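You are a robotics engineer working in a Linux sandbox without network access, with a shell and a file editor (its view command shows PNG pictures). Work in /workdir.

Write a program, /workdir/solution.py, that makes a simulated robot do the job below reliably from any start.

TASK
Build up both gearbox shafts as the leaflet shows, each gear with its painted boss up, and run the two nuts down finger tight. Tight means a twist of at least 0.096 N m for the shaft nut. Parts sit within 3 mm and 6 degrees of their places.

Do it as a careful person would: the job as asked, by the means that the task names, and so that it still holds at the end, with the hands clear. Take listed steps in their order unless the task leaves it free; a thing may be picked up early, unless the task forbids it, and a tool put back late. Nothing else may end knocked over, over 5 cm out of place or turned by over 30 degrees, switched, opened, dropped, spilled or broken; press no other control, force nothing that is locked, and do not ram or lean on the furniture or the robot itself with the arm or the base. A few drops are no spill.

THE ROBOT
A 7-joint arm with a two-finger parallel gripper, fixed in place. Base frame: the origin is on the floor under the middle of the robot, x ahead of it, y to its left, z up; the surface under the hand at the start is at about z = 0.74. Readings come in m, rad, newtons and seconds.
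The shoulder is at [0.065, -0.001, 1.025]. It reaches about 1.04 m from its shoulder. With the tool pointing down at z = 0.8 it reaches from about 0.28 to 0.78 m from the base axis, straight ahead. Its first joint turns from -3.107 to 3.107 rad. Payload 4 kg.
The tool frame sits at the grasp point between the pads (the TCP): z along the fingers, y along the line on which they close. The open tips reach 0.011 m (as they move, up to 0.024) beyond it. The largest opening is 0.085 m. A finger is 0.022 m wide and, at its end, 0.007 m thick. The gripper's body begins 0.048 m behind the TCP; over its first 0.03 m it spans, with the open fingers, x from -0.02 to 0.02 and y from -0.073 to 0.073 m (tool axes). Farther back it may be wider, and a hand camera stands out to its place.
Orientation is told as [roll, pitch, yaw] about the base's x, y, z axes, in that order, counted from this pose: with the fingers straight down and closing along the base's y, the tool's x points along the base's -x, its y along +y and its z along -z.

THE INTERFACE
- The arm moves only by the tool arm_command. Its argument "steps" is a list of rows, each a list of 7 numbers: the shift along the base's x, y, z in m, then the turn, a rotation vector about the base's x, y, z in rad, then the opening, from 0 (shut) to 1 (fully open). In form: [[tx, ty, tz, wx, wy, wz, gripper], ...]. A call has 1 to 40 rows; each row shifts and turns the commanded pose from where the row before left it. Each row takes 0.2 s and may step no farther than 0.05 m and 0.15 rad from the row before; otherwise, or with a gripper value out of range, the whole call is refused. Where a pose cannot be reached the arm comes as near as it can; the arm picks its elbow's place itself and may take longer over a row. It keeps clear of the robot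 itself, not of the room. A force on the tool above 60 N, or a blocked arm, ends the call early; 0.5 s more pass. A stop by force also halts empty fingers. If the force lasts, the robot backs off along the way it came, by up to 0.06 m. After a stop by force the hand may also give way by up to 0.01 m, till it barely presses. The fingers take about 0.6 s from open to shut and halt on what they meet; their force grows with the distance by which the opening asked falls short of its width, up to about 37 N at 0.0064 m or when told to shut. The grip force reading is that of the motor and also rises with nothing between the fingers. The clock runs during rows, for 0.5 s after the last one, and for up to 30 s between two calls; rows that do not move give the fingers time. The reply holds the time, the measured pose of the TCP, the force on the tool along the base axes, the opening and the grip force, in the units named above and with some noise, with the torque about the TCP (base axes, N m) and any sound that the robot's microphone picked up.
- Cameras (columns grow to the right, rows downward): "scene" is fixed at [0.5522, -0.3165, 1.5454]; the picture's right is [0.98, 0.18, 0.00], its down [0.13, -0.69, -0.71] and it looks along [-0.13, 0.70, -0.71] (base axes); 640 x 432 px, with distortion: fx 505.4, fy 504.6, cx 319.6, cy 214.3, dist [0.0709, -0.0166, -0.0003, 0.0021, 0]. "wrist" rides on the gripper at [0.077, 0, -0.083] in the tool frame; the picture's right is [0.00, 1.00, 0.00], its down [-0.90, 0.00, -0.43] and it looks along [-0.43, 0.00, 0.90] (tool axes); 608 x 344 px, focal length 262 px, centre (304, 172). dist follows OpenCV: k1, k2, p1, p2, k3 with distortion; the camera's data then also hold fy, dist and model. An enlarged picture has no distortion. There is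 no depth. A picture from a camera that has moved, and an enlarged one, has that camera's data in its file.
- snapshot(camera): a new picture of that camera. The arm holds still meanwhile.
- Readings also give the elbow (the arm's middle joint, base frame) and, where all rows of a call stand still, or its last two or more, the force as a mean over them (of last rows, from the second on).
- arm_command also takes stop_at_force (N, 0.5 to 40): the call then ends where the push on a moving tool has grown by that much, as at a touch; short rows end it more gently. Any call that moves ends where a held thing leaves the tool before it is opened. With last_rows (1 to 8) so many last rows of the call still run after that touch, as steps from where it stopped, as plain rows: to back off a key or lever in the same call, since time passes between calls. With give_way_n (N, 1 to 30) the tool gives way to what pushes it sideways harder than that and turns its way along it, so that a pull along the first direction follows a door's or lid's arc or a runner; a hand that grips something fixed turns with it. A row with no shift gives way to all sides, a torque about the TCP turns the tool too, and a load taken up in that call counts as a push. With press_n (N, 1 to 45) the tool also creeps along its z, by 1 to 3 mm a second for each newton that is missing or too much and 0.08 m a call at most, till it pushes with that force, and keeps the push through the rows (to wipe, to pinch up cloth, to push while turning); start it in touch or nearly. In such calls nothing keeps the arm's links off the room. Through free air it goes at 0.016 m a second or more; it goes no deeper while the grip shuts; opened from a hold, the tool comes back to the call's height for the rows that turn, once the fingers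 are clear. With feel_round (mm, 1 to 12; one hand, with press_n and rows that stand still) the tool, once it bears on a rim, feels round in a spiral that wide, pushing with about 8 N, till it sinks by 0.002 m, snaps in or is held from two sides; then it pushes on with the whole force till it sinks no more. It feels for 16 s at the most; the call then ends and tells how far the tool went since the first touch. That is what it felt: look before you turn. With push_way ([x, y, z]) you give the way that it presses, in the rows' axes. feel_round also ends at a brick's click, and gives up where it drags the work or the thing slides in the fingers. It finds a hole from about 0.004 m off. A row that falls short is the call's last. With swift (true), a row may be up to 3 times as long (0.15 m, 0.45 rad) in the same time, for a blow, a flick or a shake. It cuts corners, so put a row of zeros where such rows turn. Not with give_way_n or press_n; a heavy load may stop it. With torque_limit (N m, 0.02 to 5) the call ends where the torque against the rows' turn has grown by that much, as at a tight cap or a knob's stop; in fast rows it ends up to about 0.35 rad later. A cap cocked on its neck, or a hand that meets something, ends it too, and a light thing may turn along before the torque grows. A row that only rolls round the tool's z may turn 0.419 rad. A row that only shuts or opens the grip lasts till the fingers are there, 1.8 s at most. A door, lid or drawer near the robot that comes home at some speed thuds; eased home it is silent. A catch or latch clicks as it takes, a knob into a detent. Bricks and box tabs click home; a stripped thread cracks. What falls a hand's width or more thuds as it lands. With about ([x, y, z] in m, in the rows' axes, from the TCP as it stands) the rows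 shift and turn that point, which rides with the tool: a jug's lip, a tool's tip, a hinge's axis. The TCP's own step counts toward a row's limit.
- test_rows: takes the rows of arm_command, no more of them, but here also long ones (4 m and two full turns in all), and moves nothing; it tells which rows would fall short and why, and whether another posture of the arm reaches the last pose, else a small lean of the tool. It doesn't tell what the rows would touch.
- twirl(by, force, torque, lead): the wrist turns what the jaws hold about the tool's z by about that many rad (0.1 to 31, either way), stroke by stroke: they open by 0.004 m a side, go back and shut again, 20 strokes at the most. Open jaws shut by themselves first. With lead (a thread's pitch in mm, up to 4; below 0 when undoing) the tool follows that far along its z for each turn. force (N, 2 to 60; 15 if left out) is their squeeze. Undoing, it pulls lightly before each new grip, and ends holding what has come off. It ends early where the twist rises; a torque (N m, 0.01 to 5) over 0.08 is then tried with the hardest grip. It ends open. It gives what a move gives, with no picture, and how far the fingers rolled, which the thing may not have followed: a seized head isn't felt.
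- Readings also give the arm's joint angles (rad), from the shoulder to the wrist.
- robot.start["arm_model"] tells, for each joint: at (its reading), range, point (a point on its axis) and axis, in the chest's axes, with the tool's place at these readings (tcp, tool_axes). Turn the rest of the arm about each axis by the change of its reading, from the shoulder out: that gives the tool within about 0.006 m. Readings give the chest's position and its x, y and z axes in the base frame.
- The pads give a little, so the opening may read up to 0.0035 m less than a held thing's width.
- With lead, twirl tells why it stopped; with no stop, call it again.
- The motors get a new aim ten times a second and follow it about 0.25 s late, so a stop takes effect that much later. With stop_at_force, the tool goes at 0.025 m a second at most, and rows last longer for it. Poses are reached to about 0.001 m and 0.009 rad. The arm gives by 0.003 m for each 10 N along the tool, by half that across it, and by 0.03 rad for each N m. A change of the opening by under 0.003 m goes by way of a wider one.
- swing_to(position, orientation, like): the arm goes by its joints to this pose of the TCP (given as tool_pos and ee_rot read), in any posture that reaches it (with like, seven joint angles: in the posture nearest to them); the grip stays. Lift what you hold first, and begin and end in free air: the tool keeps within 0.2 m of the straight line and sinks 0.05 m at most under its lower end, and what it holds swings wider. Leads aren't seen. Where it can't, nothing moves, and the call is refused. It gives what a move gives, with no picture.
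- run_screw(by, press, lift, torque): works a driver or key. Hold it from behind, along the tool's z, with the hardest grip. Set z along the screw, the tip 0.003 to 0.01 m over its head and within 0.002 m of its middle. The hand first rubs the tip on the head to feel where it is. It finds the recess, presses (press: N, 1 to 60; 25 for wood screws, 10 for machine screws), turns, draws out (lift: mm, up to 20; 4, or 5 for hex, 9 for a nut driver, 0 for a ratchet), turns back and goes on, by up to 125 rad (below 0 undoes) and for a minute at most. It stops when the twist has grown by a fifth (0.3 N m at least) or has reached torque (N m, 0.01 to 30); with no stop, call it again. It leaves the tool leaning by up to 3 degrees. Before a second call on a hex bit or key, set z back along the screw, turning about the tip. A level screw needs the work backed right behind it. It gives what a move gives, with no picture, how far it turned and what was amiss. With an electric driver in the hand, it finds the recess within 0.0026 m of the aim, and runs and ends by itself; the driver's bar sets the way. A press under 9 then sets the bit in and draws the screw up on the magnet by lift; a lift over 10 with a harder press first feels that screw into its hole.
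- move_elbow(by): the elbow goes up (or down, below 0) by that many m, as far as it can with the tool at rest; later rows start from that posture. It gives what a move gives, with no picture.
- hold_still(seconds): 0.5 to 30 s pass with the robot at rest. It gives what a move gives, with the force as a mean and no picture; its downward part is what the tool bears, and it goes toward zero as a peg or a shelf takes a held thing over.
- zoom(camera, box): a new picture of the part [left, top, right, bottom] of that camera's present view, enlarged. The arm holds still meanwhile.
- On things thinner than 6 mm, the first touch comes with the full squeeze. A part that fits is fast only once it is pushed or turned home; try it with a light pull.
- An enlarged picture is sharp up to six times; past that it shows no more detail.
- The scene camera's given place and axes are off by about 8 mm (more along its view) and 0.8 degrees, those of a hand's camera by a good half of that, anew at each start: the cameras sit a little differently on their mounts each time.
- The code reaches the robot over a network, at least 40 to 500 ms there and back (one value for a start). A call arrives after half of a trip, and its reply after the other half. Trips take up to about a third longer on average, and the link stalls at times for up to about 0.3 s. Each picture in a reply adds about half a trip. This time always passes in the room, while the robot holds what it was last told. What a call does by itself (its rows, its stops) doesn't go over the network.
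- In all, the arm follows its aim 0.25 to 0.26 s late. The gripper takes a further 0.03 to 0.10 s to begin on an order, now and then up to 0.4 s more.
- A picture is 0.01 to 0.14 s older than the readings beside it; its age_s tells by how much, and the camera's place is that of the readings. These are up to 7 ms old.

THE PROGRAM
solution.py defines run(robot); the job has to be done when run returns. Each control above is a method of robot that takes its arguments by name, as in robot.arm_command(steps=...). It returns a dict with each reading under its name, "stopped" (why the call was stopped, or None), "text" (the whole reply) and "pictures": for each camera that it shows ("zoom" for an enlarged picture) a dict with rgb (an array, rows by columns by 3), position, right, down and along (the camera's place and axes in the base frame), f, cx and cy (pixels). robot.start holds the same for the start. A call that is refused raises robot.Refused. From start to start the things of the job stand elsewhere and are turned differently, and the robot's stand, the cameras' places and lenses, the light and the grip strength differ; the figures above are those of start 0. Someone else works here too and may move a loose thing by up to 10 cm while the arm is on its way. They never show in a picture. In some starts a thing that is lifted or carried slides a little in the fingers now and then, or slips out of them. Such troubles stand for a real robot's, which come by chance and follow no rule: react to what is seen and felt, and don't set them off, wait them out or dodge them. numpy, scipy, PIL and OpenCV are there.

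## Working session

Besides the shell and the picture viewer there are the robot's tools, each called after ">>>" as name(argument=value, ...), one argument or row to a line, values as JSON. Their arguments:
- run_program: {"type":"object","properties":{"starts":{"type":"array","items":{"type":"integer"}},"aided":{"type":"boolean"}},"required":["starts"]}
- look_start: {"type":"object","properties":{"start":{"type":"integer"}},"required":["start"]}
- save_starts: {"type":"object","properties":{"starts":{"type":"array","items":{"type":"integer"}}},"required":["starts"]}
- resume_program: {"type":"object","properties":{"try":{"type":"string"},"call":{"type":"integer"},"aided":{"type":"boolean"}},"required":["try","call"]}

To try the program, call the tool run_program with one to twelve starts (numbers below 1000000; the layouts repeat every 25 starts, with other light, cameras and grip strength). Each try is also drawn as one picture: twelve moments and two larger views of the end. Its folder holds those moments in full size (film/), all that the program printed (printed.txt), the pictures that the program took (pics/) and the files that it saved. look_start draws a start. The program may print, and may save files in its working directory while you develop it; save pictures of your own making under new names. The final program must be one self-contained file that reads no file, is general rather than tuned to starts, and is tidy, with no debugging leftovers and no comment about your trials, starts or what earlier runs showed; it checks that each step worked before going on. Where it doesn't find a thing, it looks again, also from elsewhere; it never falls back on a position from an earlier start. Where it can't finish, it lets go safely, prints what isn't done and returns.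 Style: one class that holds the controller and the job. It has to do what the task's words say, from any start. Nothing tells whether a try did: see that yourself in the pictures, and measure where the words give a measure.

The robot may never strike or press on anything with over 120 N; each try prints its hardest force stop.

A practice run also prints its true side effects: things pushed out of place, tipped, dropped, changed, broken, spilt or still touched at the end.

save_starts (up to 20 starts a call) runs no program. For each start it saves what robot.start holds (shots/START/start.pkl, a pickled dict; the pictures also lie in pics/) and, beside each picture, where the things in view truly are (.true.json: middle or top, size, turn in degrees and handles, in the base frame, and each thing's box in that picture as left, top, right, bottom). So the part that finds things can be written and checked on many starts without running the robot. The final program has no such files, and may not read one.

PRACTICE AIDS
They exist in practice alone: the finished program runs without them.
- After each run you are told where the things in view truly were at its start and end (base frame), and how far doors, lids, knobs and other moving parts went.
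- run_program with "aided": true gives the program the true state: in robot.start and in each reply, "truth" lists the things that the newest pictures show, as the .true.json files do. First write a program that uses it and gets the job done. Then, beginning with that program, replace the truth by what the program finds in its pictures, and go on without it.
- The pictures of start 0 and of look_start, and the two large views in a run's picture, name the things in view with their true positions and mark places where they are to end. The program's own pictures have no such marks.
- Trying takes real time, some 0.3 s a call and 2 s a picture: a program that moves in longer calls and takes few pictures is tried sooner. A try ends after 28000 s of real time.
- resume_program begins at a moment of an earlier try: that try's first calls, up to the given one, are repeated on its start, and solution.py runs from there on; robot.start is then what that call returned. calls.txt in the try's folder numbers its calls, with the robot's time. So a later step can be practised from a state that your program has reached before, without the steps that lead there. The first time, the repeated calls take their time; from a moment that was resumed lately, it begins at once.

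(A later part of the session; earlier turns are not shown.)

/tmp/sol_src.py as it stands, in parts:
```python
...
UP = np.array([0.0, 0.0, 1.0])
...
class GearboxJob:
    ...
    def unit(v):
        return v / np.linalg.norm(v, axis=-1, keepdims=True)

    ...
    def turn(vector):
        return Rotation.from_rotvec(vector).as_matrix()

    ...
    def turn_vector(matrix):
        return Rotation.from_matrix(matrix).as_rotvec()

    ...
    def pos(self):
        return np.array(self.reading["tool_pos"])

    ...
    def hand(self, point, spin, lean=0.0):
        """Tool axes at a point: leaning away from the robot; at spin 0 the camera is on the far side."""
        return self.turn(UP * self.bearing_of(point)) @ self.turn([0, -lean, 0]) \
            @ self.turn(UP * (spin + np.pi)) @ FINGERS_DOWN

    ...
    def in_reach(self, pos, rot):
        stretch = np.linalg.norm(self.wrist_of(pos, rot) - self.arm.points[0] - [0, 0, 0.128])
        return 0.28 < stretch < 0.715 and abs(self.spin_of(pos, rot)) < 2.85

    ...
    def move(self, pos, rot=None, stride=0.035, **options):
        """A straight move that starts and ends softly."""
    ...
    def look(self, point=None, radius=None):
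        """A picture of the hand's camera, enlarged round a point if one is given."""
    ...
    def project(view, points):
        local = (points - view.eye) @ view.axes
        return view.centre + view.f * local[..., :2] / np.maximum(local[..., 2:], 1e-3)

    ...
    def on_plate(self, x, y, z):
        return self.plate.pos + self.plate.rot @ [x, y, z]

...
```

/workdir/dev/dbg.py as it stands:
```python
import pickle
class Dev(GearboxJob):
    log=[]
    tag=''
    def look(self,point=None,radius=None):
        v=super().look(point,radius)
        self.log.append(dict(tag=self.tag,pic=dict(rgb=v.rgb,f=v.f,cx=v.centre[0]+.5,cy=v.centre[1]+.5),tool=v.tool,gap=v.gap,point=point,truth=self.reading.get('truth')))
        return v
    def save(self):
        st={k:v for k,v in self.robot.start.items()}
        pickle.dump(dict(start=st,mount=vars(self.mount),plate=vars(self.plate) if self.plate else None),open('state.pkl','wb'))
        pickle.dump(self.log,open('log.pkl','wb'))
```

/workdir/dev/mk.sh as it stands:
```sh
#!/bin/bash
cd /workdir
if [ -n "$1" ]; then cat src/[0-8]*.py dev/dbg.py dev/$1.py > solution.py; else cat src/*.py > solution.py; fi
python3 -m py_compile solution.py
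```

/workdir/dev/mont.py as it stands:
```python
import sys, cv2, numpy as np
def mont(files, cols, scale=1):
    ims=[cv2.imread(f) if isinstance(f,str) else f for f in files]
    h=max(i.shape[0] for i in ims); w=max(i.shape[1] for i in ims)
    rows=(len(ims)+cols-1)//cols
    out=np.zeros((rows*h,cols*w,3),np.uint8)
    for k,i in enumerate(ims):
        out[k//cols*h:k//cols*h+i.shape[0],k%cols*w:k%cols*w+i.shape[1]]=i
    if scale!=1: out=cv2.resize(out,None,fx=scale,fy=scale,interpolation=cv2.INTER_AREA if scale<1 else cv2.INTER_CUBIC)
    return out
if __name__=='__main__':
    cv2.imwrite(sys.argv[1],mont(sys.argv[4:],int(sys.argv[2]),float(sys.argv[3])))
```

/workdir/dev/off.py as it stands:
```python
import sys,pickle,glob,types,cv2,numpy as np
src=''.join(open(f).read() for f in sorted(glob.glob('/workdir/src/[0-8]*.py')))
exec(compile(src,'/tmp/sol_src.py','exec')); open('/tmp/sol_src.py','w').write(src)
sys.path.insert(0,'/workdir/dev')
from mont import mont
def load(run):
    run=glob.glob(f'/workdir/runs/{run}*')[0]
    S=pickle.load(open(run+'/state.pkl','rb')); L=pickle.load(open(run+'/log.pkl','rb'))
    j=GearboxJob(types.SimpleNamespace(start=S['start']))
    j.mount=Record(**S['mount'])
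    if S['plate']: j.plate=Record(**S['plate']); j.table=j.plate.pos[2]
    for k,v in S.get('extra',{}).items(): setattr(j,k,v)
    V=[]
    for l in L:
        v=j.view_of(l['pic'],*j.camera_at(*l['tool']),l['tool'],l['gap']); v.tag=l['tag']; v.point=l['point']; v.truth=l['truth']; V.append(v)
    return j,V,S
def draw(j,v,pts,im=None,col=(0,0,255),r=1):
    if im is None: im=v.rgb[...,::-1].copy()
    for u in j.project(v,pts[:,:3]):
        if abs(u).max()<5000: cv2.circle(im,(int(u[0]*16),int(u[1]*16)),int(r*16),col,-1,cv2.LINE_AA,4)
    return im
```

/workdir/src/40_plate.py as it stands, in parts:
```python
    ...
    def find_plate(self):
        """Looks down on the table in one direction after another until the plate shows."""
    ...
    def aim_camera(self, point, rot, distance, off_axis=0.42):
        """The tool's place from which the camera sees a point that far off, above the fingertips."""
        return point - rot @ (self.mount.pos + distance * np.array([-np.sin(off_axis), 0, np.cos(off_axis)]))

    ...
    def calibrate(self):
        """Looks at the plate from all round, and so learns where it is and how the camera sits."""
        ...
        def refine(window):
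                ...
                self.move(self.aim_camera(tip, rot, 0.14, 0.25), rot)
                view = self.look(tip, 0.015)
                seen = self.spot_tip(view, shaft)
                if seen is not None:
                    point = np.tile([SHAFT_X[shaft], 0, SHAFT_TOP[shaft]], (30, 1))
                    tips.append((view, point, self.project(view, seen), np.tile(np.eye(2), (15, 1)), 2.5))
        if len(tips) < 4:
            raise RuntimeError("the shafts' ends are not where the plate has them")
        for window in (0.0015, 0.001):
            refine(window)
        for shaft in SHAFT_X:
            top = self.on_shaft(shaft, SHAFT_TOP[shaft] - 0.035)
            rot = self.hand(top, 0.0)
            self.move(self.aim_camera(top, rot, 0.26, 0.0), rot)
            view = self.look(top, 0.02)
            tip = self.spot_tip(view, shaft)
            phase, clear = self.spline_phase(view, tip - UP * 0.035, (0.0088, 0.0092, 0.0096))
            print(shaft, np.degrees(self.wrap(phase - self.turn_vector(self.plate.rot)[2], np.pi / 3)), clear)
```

View /workdir/dev/m.png

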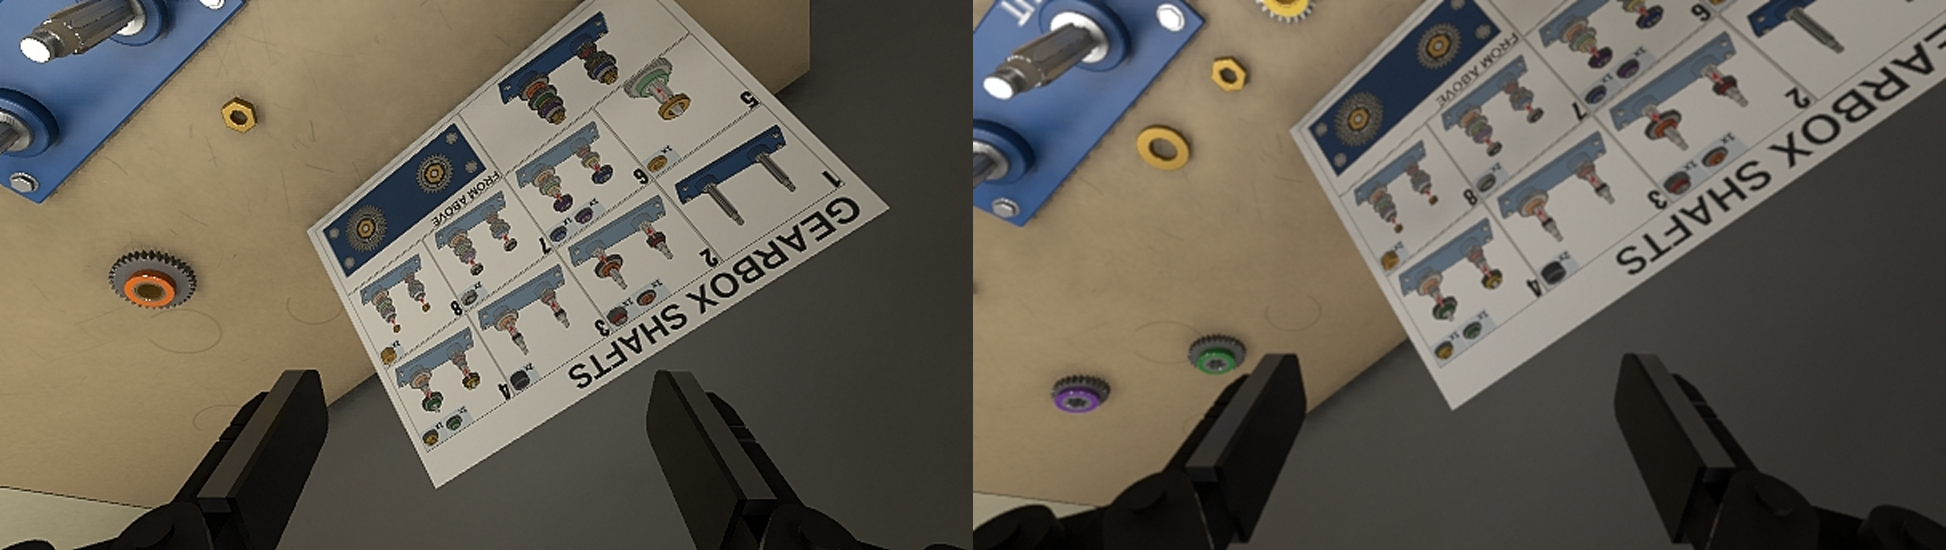

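```bash
cd /workdir; cat > dev/leaf.py <<'E'
from off import *
from scipy.optimize import least_squares
j,V,S=load('005_start1')
v=V[11]
o=lambda x,y:np.array([x,y])/1.6-0.5
def corners(x):
    px,py,yaw,w,h,lean=x
    R=j.turn(UP*yaw); up=np.array([0,np.sin(lean),np.cos(lean)])*h
    return np.array([[w/2,0,0],[-w/2,0,0],[-w/2,0,0]+up,[w/2,0,0]+up])@R.T+[px,py,0.741]
def res(x):
    c=j.project(v,corners(x))
    def dl(a,b,p): d=j.unit(b-a); return d[0]*(p-a)[1]-d[1]*(p-a)[0]
    return np.r_[c[0]-o(307,231),c[2]-o(890,208),c[3]-o(436,489),dl(c[0],c[1],o(583,0)),dl(c[1],c[2],o(665,0))]
r=least_squares(res,[*j.on_plate(-.15,.3,0)[:2],-0.6,0.37,0.27,0.35]); print(r.x,r.fun.round(1))
print((corners(r.x)-j.plate.pos)@j.plate.rot)
E
cd dev; python3 leaf.py
```

```text
[ 0.39796264  0.7076     -0.7781533   0.41844456  0.30405198  0.50235911] [ 0.5 -0.3 -0.6 -0.2 -0.   0.9 -0.1  0.5]
[[-0.0027631   0.21874637  0.00053617]
 [-0.42115722  0.21224941  0.00053617]
 [-0.42343028  0.35863112  0.26702225]
 [-0.00503616  0.36512808  0.26702225]]
```

```bash
cd /workdir; cat > dev/e5.py <<'E'
def run(robot):
    j=Dev(robot)
    try:
        j.tag='find'; j.find_plate()
        j.tag='cal'; j.calibrate()
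        j.tag='leaf'
        P=j.on_plate(-0.1,0.3,0.1); rot=j.hand(P,0,1.05); p=j.aim_camera(P,rot,0.6,0.3); j.move(p,rot); j.look(); j.look(j.on_plate(-0.2,0.3,0.13),0.17)
        print('leaf view',p,j.pos,j.reading['joint angles'])
        j.tag='scan'
        for x,y in ((-0.33,0.1),(-0.33,-0.11),(0,-0.14),(0,0.12),(0.33,0.14),(0.33,-0.1)):
            P=j.on_plate(x,y,0.01)
            for lean in np.arange(0,1,0.05):
                rot=j.hand(P,0,lean); p=j.aim_camera(P,rot,0.40,0.3)
                if j.in_reach(p,rot): break
            j.move(p,rot); j.look(P,0.16)
    finally:
        j.save()
E
sed -i 's/^            print(window, miss.*$//; s/^        print(.tip., shaft.*$//' src/40_plate.py; python3 - <<'E'
s=open('/workdir/src/40_plate.py').read()
s=s.replace("""        for window in (0.0015, 0.001):
            refine(window)
""","""        for window in (0.0015, 0.001):
            miss = refine(window)
        print(miss, self.mount.pos.round(4), self.plate.pos.round(4), self.turn_vector(self.plate.rot)[2].round(4), len(tips))
""")
open('/workdir/src/40_plate.py','w').write(s)
E
dev/mk.sh e5
```

```text
(no output)
```

>>> run_program(
  starts=[27,53,79,105,131,7,33,59,85,111],
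  aided=true,
)

```text
start 27: the program ran to its end; ended at 106 s after 47 calls; force stops 0; side effects: none; picture: runs/007_start27/film.png
truly, at the start (base frame, m): red marked gear middle [0.387, 0.241, 0.752], turned 132.0 degrees; black spacer sleeve middle [0.406, 0.413, 0.748], turned 169.0 degrees; yellow marked gear middle [0.568, 0.658, 0.751], turned -82.0 degrees; blue marked gear middle [0.445, 0.557, 0.751], turned 58.0 degrees; sealed bearing middle [0.652, 0.416, 0.746], turned -105.0 degrees; orange marked gear middle [0.607, -0.026, 0.752], turned -67.0 degrees; black spacer sleeve middle [0.748, -0.013, 0.748], turned 151.0 degrees; green marked gear middle [0.396, -0.101, 0.752], turned 58.0 degrees; bronze thrust ring middle [0.468, 0.239, 0.745], turned 30.0 degrees; purple marked gear middle [0.685, 0.277, 0.751], turned 82.0 degrees; sealed bearing middle [0.425, -0.009, 0.746], turned -145.0 degrees; shaft nut middle [0.383, 0.099, 0.747], turned 142.0 degrees; shaft nut middle [0.523, 0.49, 0.747], turned -72.0 degrees
truly, at the end (base frame, m): red marked gear middle [0.387, 0.241, 0.752], turned 132.0 degrees; black spacer sleeve middle [0.406, 0.413, 0.748], turned 169.0 degrees; yellow marked gear middle [0.568, 0.658, 0.751], turned -82.0 degrees; blue marked gear middle [0.445, 0.557, 0.751], turned 58.0 degrees; sealed bearing middle [0.652, 0.416, 0.746], turned -105.0 degrees; orange marked gear middle [0.607, -0.026, 0.752], turned -67.0 degrees; black spacer sleeve middle [0.748, -0.013, 0.748], turned 151.0 degrees; green marked gear middle [0.396, -0.101, 0.752], turned 58.0 degrees; bronze thrust ring middle [0.468, 0.239, 0.745], turned 30.0 degrees; purple marked gear middle [0.685, 0.277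, 0.751], turned 82.0 degrees; sealed bearing middle [0.425, -0.009, 0.746], turned -145.0 degrees; shaft nut middle [0.383, 0.099, 0.747], turned 142.0 degrees; shaft nut middle [0.523, 0.49, 0.747], turned -72.0 degrees
0.5071064257686984 [ 0.0776 -0.0035 -0.0861] [0.5649 0.309  0.7399] -1.5704 6
INPUT 0.3359939720855666 0.5079444885646375
OUTPUT 0.14407691342737436 0.5452236969135132
leaf view [0.53404735 0.23708713 1.16874602] [0.5335 0.2371 1.1694] [0.407, -0.066, -0.045, 2.028, -0.105, 0.136, 0.115]

start 53: the program ran to its end; ended at 93 s after 47 calls; force stops 0; side effects: none; picture: runs/007_start53/film.png
truly, at the start (base frame, m): red marked gear middle [0.462, -0.028, 0.752], turned 45.0 degrees; black spacer sleeve middle [0.69, 0.227, 0.748], turned -21.0 degrees; yellow marked gear middle [0.615, 0.229, 0.751], turned -112.0 degrees; blue marked gear middle [0.453, 0.242, 0.751], turned -177.0 degrees; sealed bearing middle [0.559, 0.309, 0.746], turned 179.0 degrees; orange marked gear middle [0.663, -0.242, 0.752], turned -98.0 degrees; black spacer sleeve middle [0.483, 0.125, 0.748], turned -6.0 degrees; green marked gear middle [0.764, -0.308, 0.752], turned 86.0 degrees; bronze thrust ring middle [0.709, -0.411, 0.745], turned 130.0 degrees; purple marked gear middle [0.474, -0.414, 0.751], turned 169.0 degrees; sealed bearing middle [0.546, -0.236, 0.746], turned -154.0 degrees; shaft nut middle [0.381, 0.153, 0.747], turned -12.0 degrees; shaft nut middle [0.717, -0.093, 0.747], turned 152.0 degrees
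truly, at the end (base frame, m): red marked gear middle [0.462, -0.028, 0.752], turned 45.0 degrees; black spacer sleeve middle [0.69, 0.227, 0.748], turned -21.0 degrees; yellow marked gear middle [0.615, 0.229, 0.751], turned -112.0 degrees; blue marked gear middle [0.453, 0.242, 0.751], turned -177.0 degrees; sealed bearing middle [0.559, 0.309, 0.746], turned 179.0 degrees; orange marked gear middle [0.663, -0.242, 0.752], turned -98.0 degrees; black spacer sleeve middle [0.483, 0.125, 0.748], turned -6.0 degrees; green marked gear middle [0.764, -0.308, 0.752], turned 86.0 degrees; bronze thrust ring middle [0.709, -0.411, 0.745], turned 130.0 degrees; purple marked gear middle [0.474, -0.414, 0.751], turned 169.0 degrees; sealed bearing middle [0.546, -0.236, 0.746], turned -154.0 degrees; shaft nut middle [0.381, 0.153, 0.747], turned -12.0 degrees; shaft nut middle [0.717, -0.093, 0.747], turned 152.0 degrees
0.341859911673272 [ 0.0753 -0.0038 -0.0808] [ 0.6149 -0.0409  0.7399] -1.5713 6
INPUT 0.06872857158245399 0.5765591638846905
OUTPUT 0.13974304433382728 0.5903603638553371
leaf view [0.53968705 0.02926852 1.17334809] [0.5387 0.0299 1.1733] [0.122, -0.201, 0.066, 2.124, -0.058, 0.175, 0.07]

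start 79: the program ran to its end; ended at 102 s after 47 calls; force stops 0; side effects: none; picture: runs/007_start79/film.png
truly, at the start (base frame, m): red marked gear middle [0.227, 0.348, 0.752], turned 76.0 degrees; black spacer sleeve middle [0.277, 0.304, 0.748], turned -68.0 degrees; yellow marked gear middle [0.322, 0.441, 0.751], turned 90.0 degrees; blue marked gear middle [0.228, 0.515, 0.751], turned 53.0 degrees; sealed bearing middle [0.313, 0.581, 0.746], turned -88.0 degrees; orange marked gear middle [0.46, 0.156, 0.752], turned 107.0 degrees; black spacer sleeve middle [0.665, 0.215, 0.748], turned -50.0 degrees; green marked gear middle [0.728, 0.349, 0.752], turned -119.0 degrees; bronze thrust ring middle [0.724, 0.123, 0.745], turned -172.0 degrees; purple marked gear middle [0.344, 0.246, 0.751], turned 130.0 degrees; sealed bearing middle [0.636, -0.089, 0.746], turned -159.0 degrees; shaft nut middle [0.379, 0.512, 0.747], turned 145.0 degrees; shaft nut middle [0.588, 0.374, 0.747], turned -53.0 degrees
truly, at the end (base frame, m): red marked gear middle [0.227, 0.348, 0.752], turned 76.0 degrees; black spacer sleeve middle [0.277, 0.304, 0.748], turned -68.0 degrees; yellow marked gear middle [0.322, 0.441, 0.751], turned 90.0 degrees; blue marked gear middle [0.228, 0.515, 0.751], turned 53.0 degrees; sealed bearing middle [0.313, 0.581, 0.746], turned -88.0 degrees; orange marked gear middle [0.46, 0.156, 0.752], turned 107.0 degrees; black spacer sleeve middle [0.665, 0.215, 0.748], turned -50.0 degrees; green marked gear middle [0.728, 0.349, 0.752], turned -119.0 degrees; bronze thrust ring middle [0.724, 0.123, 0.745], turned -172.0 degrees; purple marked gear middle [0.344, 0.246, 0.751], turned 130.0 degrees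; sealed bearing middle [0.636, -0.089, 0.746], turned -159.0 degrees; shaft nut middle [0.379, 0.512, 0.747], turned 145.0 degrees; shaft nut middle [0.588, 0.374, 0.747], turned -53.0 degrees
0.43575583805122287 [ 0.0765  0.0019 -0.0873] [0.4991 0.2997 0.7399] -0.7858 6
INPUT -0.015970869241509315 0.5589652944112372
OUTPUT -0.3636216946615528 0.5617706779848848
leaf view [0.37717341 0.32082341 1.16906042] [0.3775 0.3203 1.1696] [0.593, -0.272, -0.148, 2.183, -0.305, 0.187, 0.29]

start 105: the program ran to its end; ended at 99 s after 47 calls; force stops 0; side effects: none; picture: runs/007_start105/film.png
truly, at the start (base frame, m): red marked gear middle [0.156, 0.45, 0.752], turned -155.0 degrees; black spacer sleeve middle [0.238, 0.583, 0.748], turned -112.0 degrees; yellow marked gear middle [0.396, 0.651, 0.751], turned 40.0 degrees; blue marked gear middle [0.247, 0.412, 0.751], turned 65.0 degrees; sealed bearing middle [0.504, 0.121, 0.746], turned -90.0 degrees; orange marked gear middle [0.375, 0.238, 0.752], turned -43.0 degrees; black spacer sleeve middle [0.555, 0.434, 0.748], turned -78.0 degrees; green marked gear middle [0.787, 0.334, 0.752], turned 113.0 degrees; bronze thrust ring middle [0.583, 0.228, 0.745], turned 114.0 degrees; purple marked gear middle [0.636, 0.339, 0.751], turned -19.0 degrees; sealed bearing middle [0.428, 0.327, 0.746], turned -17.0 degrees; shaft nut middle [0.233, 0.515, 0.747], turned 11.0 degrees; shaft nut middle [0.336, 0.563, 0.747], turned -46.0 degrees
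truly, at the end (base frame, m): red marked gear middle [0.156, 0.45, 0.752], turned -155.0 degrees; black spacer sleeve middle [0.238, 0.583, 0.748], turned -112.0 degrees; yellow marked gear middle [0.396, 0.651, 0.751], turned 40.0 degrees; blue marked gear middle [0.247, 0.412, 0.751], turned 65.0 degrees; sealed bearing middle [0.504, 0.121, 0.746], turned -90.0 degrees; orange marked gear middle [0.375, 0.238, 0.752], turned -43.0 degrees; black spacer sleeve middle [0.555, 0.434, 0.748], turned -78.0 degrees; green marked gear middle [0.787, 0.334, 0.752], turned 113.0 degrees; bronze thrust ring middle [0.583, 0.228, 0.745], turned 114.0 degrees; purple marked gear middle [0.636, 0.339, 0.751], turned -19.0 degrees; sealed bearing middle [0.428, 0.327, 0.746], turned -17.0 degrees; shaft nut middle [0.233, 0.515, 0.747], turned 11.0 degrees; shaft nut middle [0.336, 0.563, 0.747], turned -46.0 degrees
0.3419573490457277 [ 0.0755  0.001  -0.0806] [0.4638 0.4057 0.7399] -0.7864 6
INPUT 0.01565920069586596 0.5615095550143518
OUTPUT 0.08556374967262927 0.5829742116440843
leaf view [0.3708442  0.39387773 1.17325961] [0.3698 0.3931 1.1734] [0.689, -0.145, -0.182, 2.087, -0.255, 0.145, 0.243]

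start 131: the program ran to its end; ended at 91 s after 47 calls; force stops 0; side effects: none; picture: runs/007_start131/film.png
truly, at the start (base frame, m): red marked gear middle [0.114, 0.583, 0.752], turned 112.0 degrees; black spacer sleeve middle [0.215, 0.322, 0.748], turned 163.0 degrees; yellow marked gear middle [0.407, 0.554, 0.751], turned 167.0 degrees; blue marked gear middle [0.29, 0.371, 0.751], turned -146.0 degrees; sealed bearing middle [0.412, 0.175, 0.746], turned -48.0 degrees; orange marked gear middle [0.526, 0.032, 0.752], turned -99.0 degrees; black spacer sleeve middle [0.578, 0.388, 0.748], turned 175.0 degrees; green marked gear middle [0.601, 0.21, 0.752], turned 124.0 degrees; bronze thrust ring middle [0.823, 0.307, 0.745], turned -107.0 degrees; purple marked gear middle [0.37, 0.294, 0.751], turned 70.0 degrees; sealed bearing middle [0.714, 0.396, 0.746], turned 3.0 degrees; shaft nut middle [0.176, 0.523, 0.747], turned -157.0 degrees; shaft nut middle [0.273, 0.289, 0.747], turned -108.0 degrees
truly, at the end (base frame, m): red marked gear middle [0.114, 0.583, 0.752], turned 112.0 degrees; black spacer sleeve middle [0.215, 0.322, 0.748], turned 163.0 degrees; yellow marked gear middle [0.407, 0.554, 0.751], turned 167.0 degrees; blue marked gear middle [0.29, 0.371, 0.751], turned -146.0 degrees; sealed bearing middle [0.412, 0.175, 0.746], turned -48.0 degrees; orange marked gear middle [0.526, 0.032, 0.752], turned -99.0 degrees; black spacer sleeve middle [0.578, 0.388, 0.748], turned 175.0 degrees; green marked gear middle [0.601, 0.21, 0.752], turned 124.0 degrees; bronze thrust ring middle [0.823, 0.307, 0.745], turned -107.0 degrees; purple marked gear middle [0.37, 0.294, 0.751], turned 70.0 degrees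; sealed bearing middle [0.714, 0.396, 0.746], turned 3.0 degrees; shaft nut middle [0.176, 0.523, 0.747], turned -157.0 degrees; shaft nut middle [0.273, 0.289, 0.747], turned -108.0 degrees
0.36518924351821896 [ 0.0738 -0.0006 -0.0763] [0.3931 0.4058 0.7399] -0.7869 6
INPUT 0.17502670099536785 0.5475873574372996
OUTPUT 0.0070926489175371565 0.5789485780908411
leaf view [0.31992432 0.3756982  1.17690449] [0.3205 0.3752 1.1755] [0.771, -0.262, -0.133, 2.155, -0.356, 0.213, 0.353]

start 7: the program ran to its end; ended at 94 s after 47 calls; force stops 0; side effects: none; picture: runs/007_start7/film.png
truly, at the start (base frame, m): red marked gear middle [0.709, 0.202, 0.752], turned -143.0 degrees; black spacer sleeve middle [0.714, 0.093, 0.748], turned -164.0 degrees; yellow marked gear middle [0.625, 0.242, 0.751], turned 167.0 degrees; blue marked gear middle [0.544, 0.429, 0.751], turned 144.0 degrees; sealed bearing middle [0.451, 0.219, 0.746], turned 78.0 degrees; orange marked gear middle [0.757, 0.013, 0.752], turned 69.0 degrees; black spacer sleeve middle [0.513, -0.128, 0.748], turned -90.0 degrees; green marked gear middle [0.496, -0.23, 0.752], turned 57.0 degrees; bronze thrust ring middle [0.688, -0.256, 0.745], turned -26.0 degrees; purple marked gear middle [0.725, -0.375, 0.751], turned 73.0 degrees; sealed bearing middle [0.834, -0.076, 0.746], turned 107.0 degrees; shaft nut middle [0.464, 0.134, 0.747], turned -129.0 degrees; shaft nut middle [0.676, -0.173, 0.747], turned -28.0 degrees
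truly, at the end (base frame, m): red marked gear middle [0.709, 0.202, 0.752], turned -143.0 degrees; black spacer sleeve middle [0.714, 0.093, 0.748], turned -164.0 degrees; yellow marked gear middle [0.625, 0.242, 0.751], turned 167.0 degrees; blue marked gear middle [0.544, 0.429, 0.751], turned 144.0 degrees; sealed bearing middle [0.451, 0.219, 0.746], turned 78.0 degrees; orange marked gear middle [0.757, 0.013, 0.752], turned 69.0 degrees; black spacer sleeve middle [0.513, -0.128, 0.748], turned -90.0 degrees; green marked gear middle [0.496, -0.23, 0.752], turned 57.0 degrees; bronze thrust ring middle [0.688, -0.256, 0.745], turned -26.0 degrees; purple marked gear middle [0.725, -0.375, 0.751], turned 73.0 degrees; sealed bearing middle [0.834, -0.076, 0.746], turned 107.0 degrees; shaft nut middle [0.464, 0.134, 0.747], turned -129.0 degrees; shaft nut middle [0.676, -0.173, 0.747], turned -28.0 degrees
0.36890837523384834 [ 0.0796  0.0041 -0.0808] [0.6149 0.059  0.7398] -1.5704 6
INPUT -0.048578149146492444 0.5725117149442397
OUTPUT 0.0715796558949139 0.5745651433761344
leaf view [0.54196521 0.09385792 1.1696219 ] [0.5421 0.095  1.1692] [0.169, -0.164, -0.024, 2.117, 0.044, 0.138, -0.056]

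start 33: the program ran to its end; ended at 97 s after 47 calls; force stops 0; side effects: none; picture: runs/007_start33/film.png
truly, at the start (base frame, m): red marked gear middle [0.415, 0.604, 0.752], turned 71.0 degrees; black spacer sleeve middle [0.267, 0.433, 0.748], turned -146.0 degrees; yellow marked gear middle [0.378, 0.393, 0.751], turned -29.0 degrees; blue marked gear middle [0.455, 0.45, 0.751], turned 42.0 degrees; sealed bearing middle [0.371, 0.268, 0.746], turned 22.0 degrees; orange marked gear middle [0.777, 0.003, 0.752], turned -14.0 degrees; black spacer sleeve middle [0.458, 0.234, 0.748], turned 6.0 degrees; green marked gear middle [0.645, 0.027, 0.752], turned 24.0 degrees; bronze thrust ring middle [0.535, 0.124, 0.745], turned -56.0 degrees; purple marked gear middle [0.754, 0.133, 0.751], turned 178.0 degrees; sealed bearing middle [0.768, 0.227, 0.746], turned 137.0 degrees; shaft nut middle [0.608, 0.103, 0.747], turned -73.0 degrees; shaft nut middle [0.573, 0.164, 0.747], turned -138.0 degrees
truly, at the end (base frame, m): red marked gear middle [0.415, 0.604, 0.752], turned 71.0 degrees; black spacer sleeve middle [0.267, 0.433, 0.748], turned -146.0 degrees; yellow marked gear middle [0.378, 0.393, 0.751], turned -29.0 degrees; blue marked gear middle [0.455, 0.45, 0.751], turned 42.0 degrees; sealed bearing middle [0.371, 0.268, 0.746], turned 22.0 degrees; orange marked gear middle [0.777, 0.003, 0.752], turned -14.0 degrees; black spacer sleeve middle [0.458, 0.234, 0.748], turned 6.0 degrees; green marked gear middle [0.645, 0.027, 0.752], turned 24.0 degrees; bronze thrust ring middle [0.535, 0.124, 0.745], turned -56.0 degrees; purple marked gear middle [0.754, 0.133, 0.751], turned 178.0 degrees; sealed bearing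 middle [0.768, 0.227, 0.746], turned 137.0 degrees; shaft nut middle [0.608, 0.103, 0.747], turned -73.0 degrees; shaft nut middle [0.573, 0.164, 0.747], turned -138.0 degrees
0.32411057252148556 [ 0.0764  0.0034 -0.0828] [0.5698 0.2996 0.7399] -0.7858 6
INPUT 0.043104955905341066 0.5634815678251544
OUTPUT -0.5786361407235241 0.5291661554492484
leaf view [0.42943243 0.33481636 1.17148118] [0.4289 0.3335 1.1718] [0.524, -0.15, -0.185, 2.094, -0.199, 0.145, 0.187]

start 59: the program ran to its end; ended at 104 s after 49 calls; force stops 0; side effects: none; picture: runs/007_start59/film.png
truly, at the start (base frame, m): red marked gear middle [0.215, 0.421, 0.752], turned -51.0 degrees; black spacer sleeve middle [0.331, 0.464, 0.748], turned 89.0 degrees; yellow marked gear middle [0.287, 0.658, 0.751], turned -146.0 degrees; blue marked gear middle [0.31, 0.329, 0.751], turned -145.0 degrees; sealed bearing middle [0.198, 0.533, 0.746], turned -91.0 degrees; orange marked gear middle [0.852, 0.065, 0.752], turned -172.0 degrees; black spacer sleeve middle [0.455, 0.461, 0.748], turned 138.0 degrees; green marked gear middle [0.8, 0.3, 0.752], turned 125.0 degrees; bronze thrust ring middle [0.651, 0.242, 0.745], turned -115.0 degrees; purple marked gear middle [0.706, 0.044, 0.751], turned 68.0 degrees; sealed bearing middle [0.427, 0.157, 0.746], turned -34.0 degrees; shaft nut middle [0.486, 0.198, 0.747], turned 92.0 degrees; shaft nut middle [0.379, 0.25, 0.747], turned 73.0 degrees
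truly, at the end (base frame, m): red marked gear middle [0.215, 0.421, 0.752], turned -51.0 degrees; black spacer sleeve middle [0.331, 0.464, 0.748], turned 89.0 degrees; yellow marked gear middle [0.287, 0.658, 0.751], turned -146.0 degrees; blue marked gear middle [0.31, 0.329, 0.751], turned -145.0 degrees; sealed bearing middle [0.198, 0.533, 0.746], turned -91.0 degrees; orange marked gear middle [0.852, 0.065, 0.752], turned -172.0 degrees; black spacer sleeve middle [0.455, 0.461, 0.748], turned 138.0 degrees; green marked gear middle [0.8, 0.3, 0.752], turned 125.0 degrees; bronze thrust ring middle [0.651, 0.242, 0.745], turned -115.0 degrees; purple marked gear middle [0.706, 0.044, 0.751], turned 68.0 degrees; sealed bearing middle [0.427, 0.157, 0.746], turned -34.0 degrees; shaft nut middle [0.486, 0.198, 0.747], turned 92.0 degrees; shaft nut middle [0.379, 0.25, 0.747], turned 73.0 degrees
0.4217200192425371 [ 0.0757 -0.0001 -0.087 ] [0.4639 0.3349 0.7398] -0.7847 6
INPUT 0.03742640640313902 0.5703642353554457
OUTPUT 0.05427145346562018 0.5867349828548157
leaf view [0.35964059 0.33949205 1.16992901] [0.3597 0.3405 1.1685] [0.552, -0.267, -0.218, 2.178, -0.497, 0.199, 0.482]

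start 85: the program ran to its end; ended at 95 s after 47 calls; force stops 0; side effects: none; picture: runs/007_start85/film.png
truly, at the start (base frame, m): red marked gear middle [0.637, 0.47, 0.752], turned -8.0 degrees; black spacer sleeve middle [0.489, 0.447, 0.748], turned 159.0 degrees; yellow marked gear middle [0.64, 0.387, 0.751], turned 79.0 degrees; blue marked gear middle [0.698, 0.083, 0.751], turned 36.0 degrees; sealed bearing middle [0.619, 0.269, 0.746], turned -34.0 degrees; orange marked gear middle [0.758, -0.025, 0.752], turned -98.0 degrees; black spacer sleeve middle [0.708, -0.22, 0.748], turned -79.0 degrees; green marked gear middle [0.514, -0.164, 0.752], turned -39.0 degrees; bronze thrust ring middle [0.574, -0.321, 0.745], turned -102.0 degrees; purple marked gear middle [0.677, -0.14, 0.751], turned -114.0 degrees; sealed bearing middle [0.49, -0.408, 0.746], turned 49.0 degrees; shaft nut middle [0.487, 0.051, 0.747], turned 49.0 degrees; shaft nut middle [0.484, 0.238, 0.747], turned 83.0 degrees
truly, at the end (base frame, m): red marked gear middle [0.637, 0.47, 0.752], turned -8.0 degrees; black spacer sleeve middle [0.489, 0.447, 0.748], turned 159.0 degrees; yellow marked gear middle [0.64, 0.387, 0.751], turned 79.0 degrees; blue marked gear middle [0.698, 0.083, 0.751], turned 36.0 degrees; sealed bearing middle [0.619, 0.269, 0.746], turned -34.0 degrees; orange marked gear middle [0.758, -0.025, 0.752], turned -98.0 degrees; black spacer sleeve middle [0.708, -0.22, 0.748], turned -79.0 degrees; green marked gear middle [0.514, -0.164, 0.752], turned -39.0 degrees; bronze thrust ring middle [0.574, -0.321, 0.745], turned -102.0 degrees; purple marked gear middle [0.677, -0.14, 0.751], turned -114.0 degrees;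 sealed bearing middle [0.49, -0.408, 0.746], turned 49.0 degrees; shaft nut middle [0.487, 0.051, 0.747], turned 49.0 degrees; shaft nut middle [0.484, 0.238, 0.747], turned 83.0 degrees
0.3589269683904542 [ 0.0766 -0.0014 -0.0806] [0.6149 0.0589 0.7399] -1.571 6
INPUT 0.031694052673940105 0.578791619175182
OUTPUT 0.04082358346469156 0.5887987841220225
leaf view [0.54430611 0.08855599 1.17234591] [0.5442 0.089  1.1734] [0.188, -0.168, 0.007, 2.107, 0.019, 0.15, -0.016]

start 111: the program ran to its end; ended at 95 s after 47 calls; force stops 0; side effects: none; picture: runs/007_start111/film.png
truly, at the start (base frame, m): red marked gear middle [0.336, 0.202, 0.752], turned 65.0 degrees; black spacer sleeve middle [0.509, 0.452, 0.748], turned -85.0 degrees; yellow marked gear middle [0.252, 0.334, 0.751], turned -169.0 degrees; blue marked gear middle [0.48, 0.336, 0.751], turned -161.0 degrees; sealed bearing middle [0.381, 0.462, 0.746], turned 149.0 degrees; orange marked gear middle [0.447, 0.126, 0.752], turned -93.0 degrees; black spacer sleeve middle [0.695, 0.227, 0.748], turned -170.0 degrees; green marked gear middle [0.925, -0.107, 0.752], turned -105.0 degrees; bronze thrust ring middle [0.888, 0.024, 0.745], turned -96.0 degrees; purple marked gear middle [0.582, 0.029, 0.751], turned -81.0 degrees; sealed bearing middle [0.701, 0.033, 0.746], turned -111.0 degrees; shaft nut middle [0.62, -0.081, 0.747], turned 62.0 degrees; shaft nut middle [0.664, 0.285, 0.747], turned 59.0 degrees
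truly, at the end (base frame, m): red marked gear middle [0.336, 0.202, 0.752], turned 65.0 degrees; black spacer sleeve middle [0.509, 0.452, 0.748], turned -85.0 degrees; yellow marked gear middle [0.252, 0.334, 0.751], turned -169.0 degrees; blue marked gear middle [0.48, 0.336, 0.751], turned -161.0 degrees; orange marked gear middle [0.447, 0.126, 0.752], turned -93.0 degrees; black spacer sleeve middle [0.695, 0.227, 0.748], turned -170.0 degrees; green marked gear middle [0.925, -0.107, 0.752], turned -105.0 degrees; bronze thrust ring middle [0.888, 0.024, 0.745], turned -96.0 degrees; purple marked gear middle [0.582, 0.029, 0.751], turned -81.0 degrees; sealed bearing middle [0.701, 0.033, 0.746], turned -111.0 degrees; shaft nut middle [0.62, -0.081, 0.747], turned 62.0 degrees; shaft nut middle [0.664, 0.285, 0.747], turned 59.0 degrees
0.4148419481844928 [ 0.0758 -0.0048 -0.0803] [0.6052 0.1936 0.7399] -0.7842 6
INPUT -0.30761278435936096 0.5208799925864932
OUTPUT -0.44720636526155255 0.5181674090296189
leaf view [0.43927557 0.25770404 1.17321878] [0.4391 0.2566 1.1735] [0.471, -0.257, -0.073, 2.162, -0.34, 0.199, 0.347]
```

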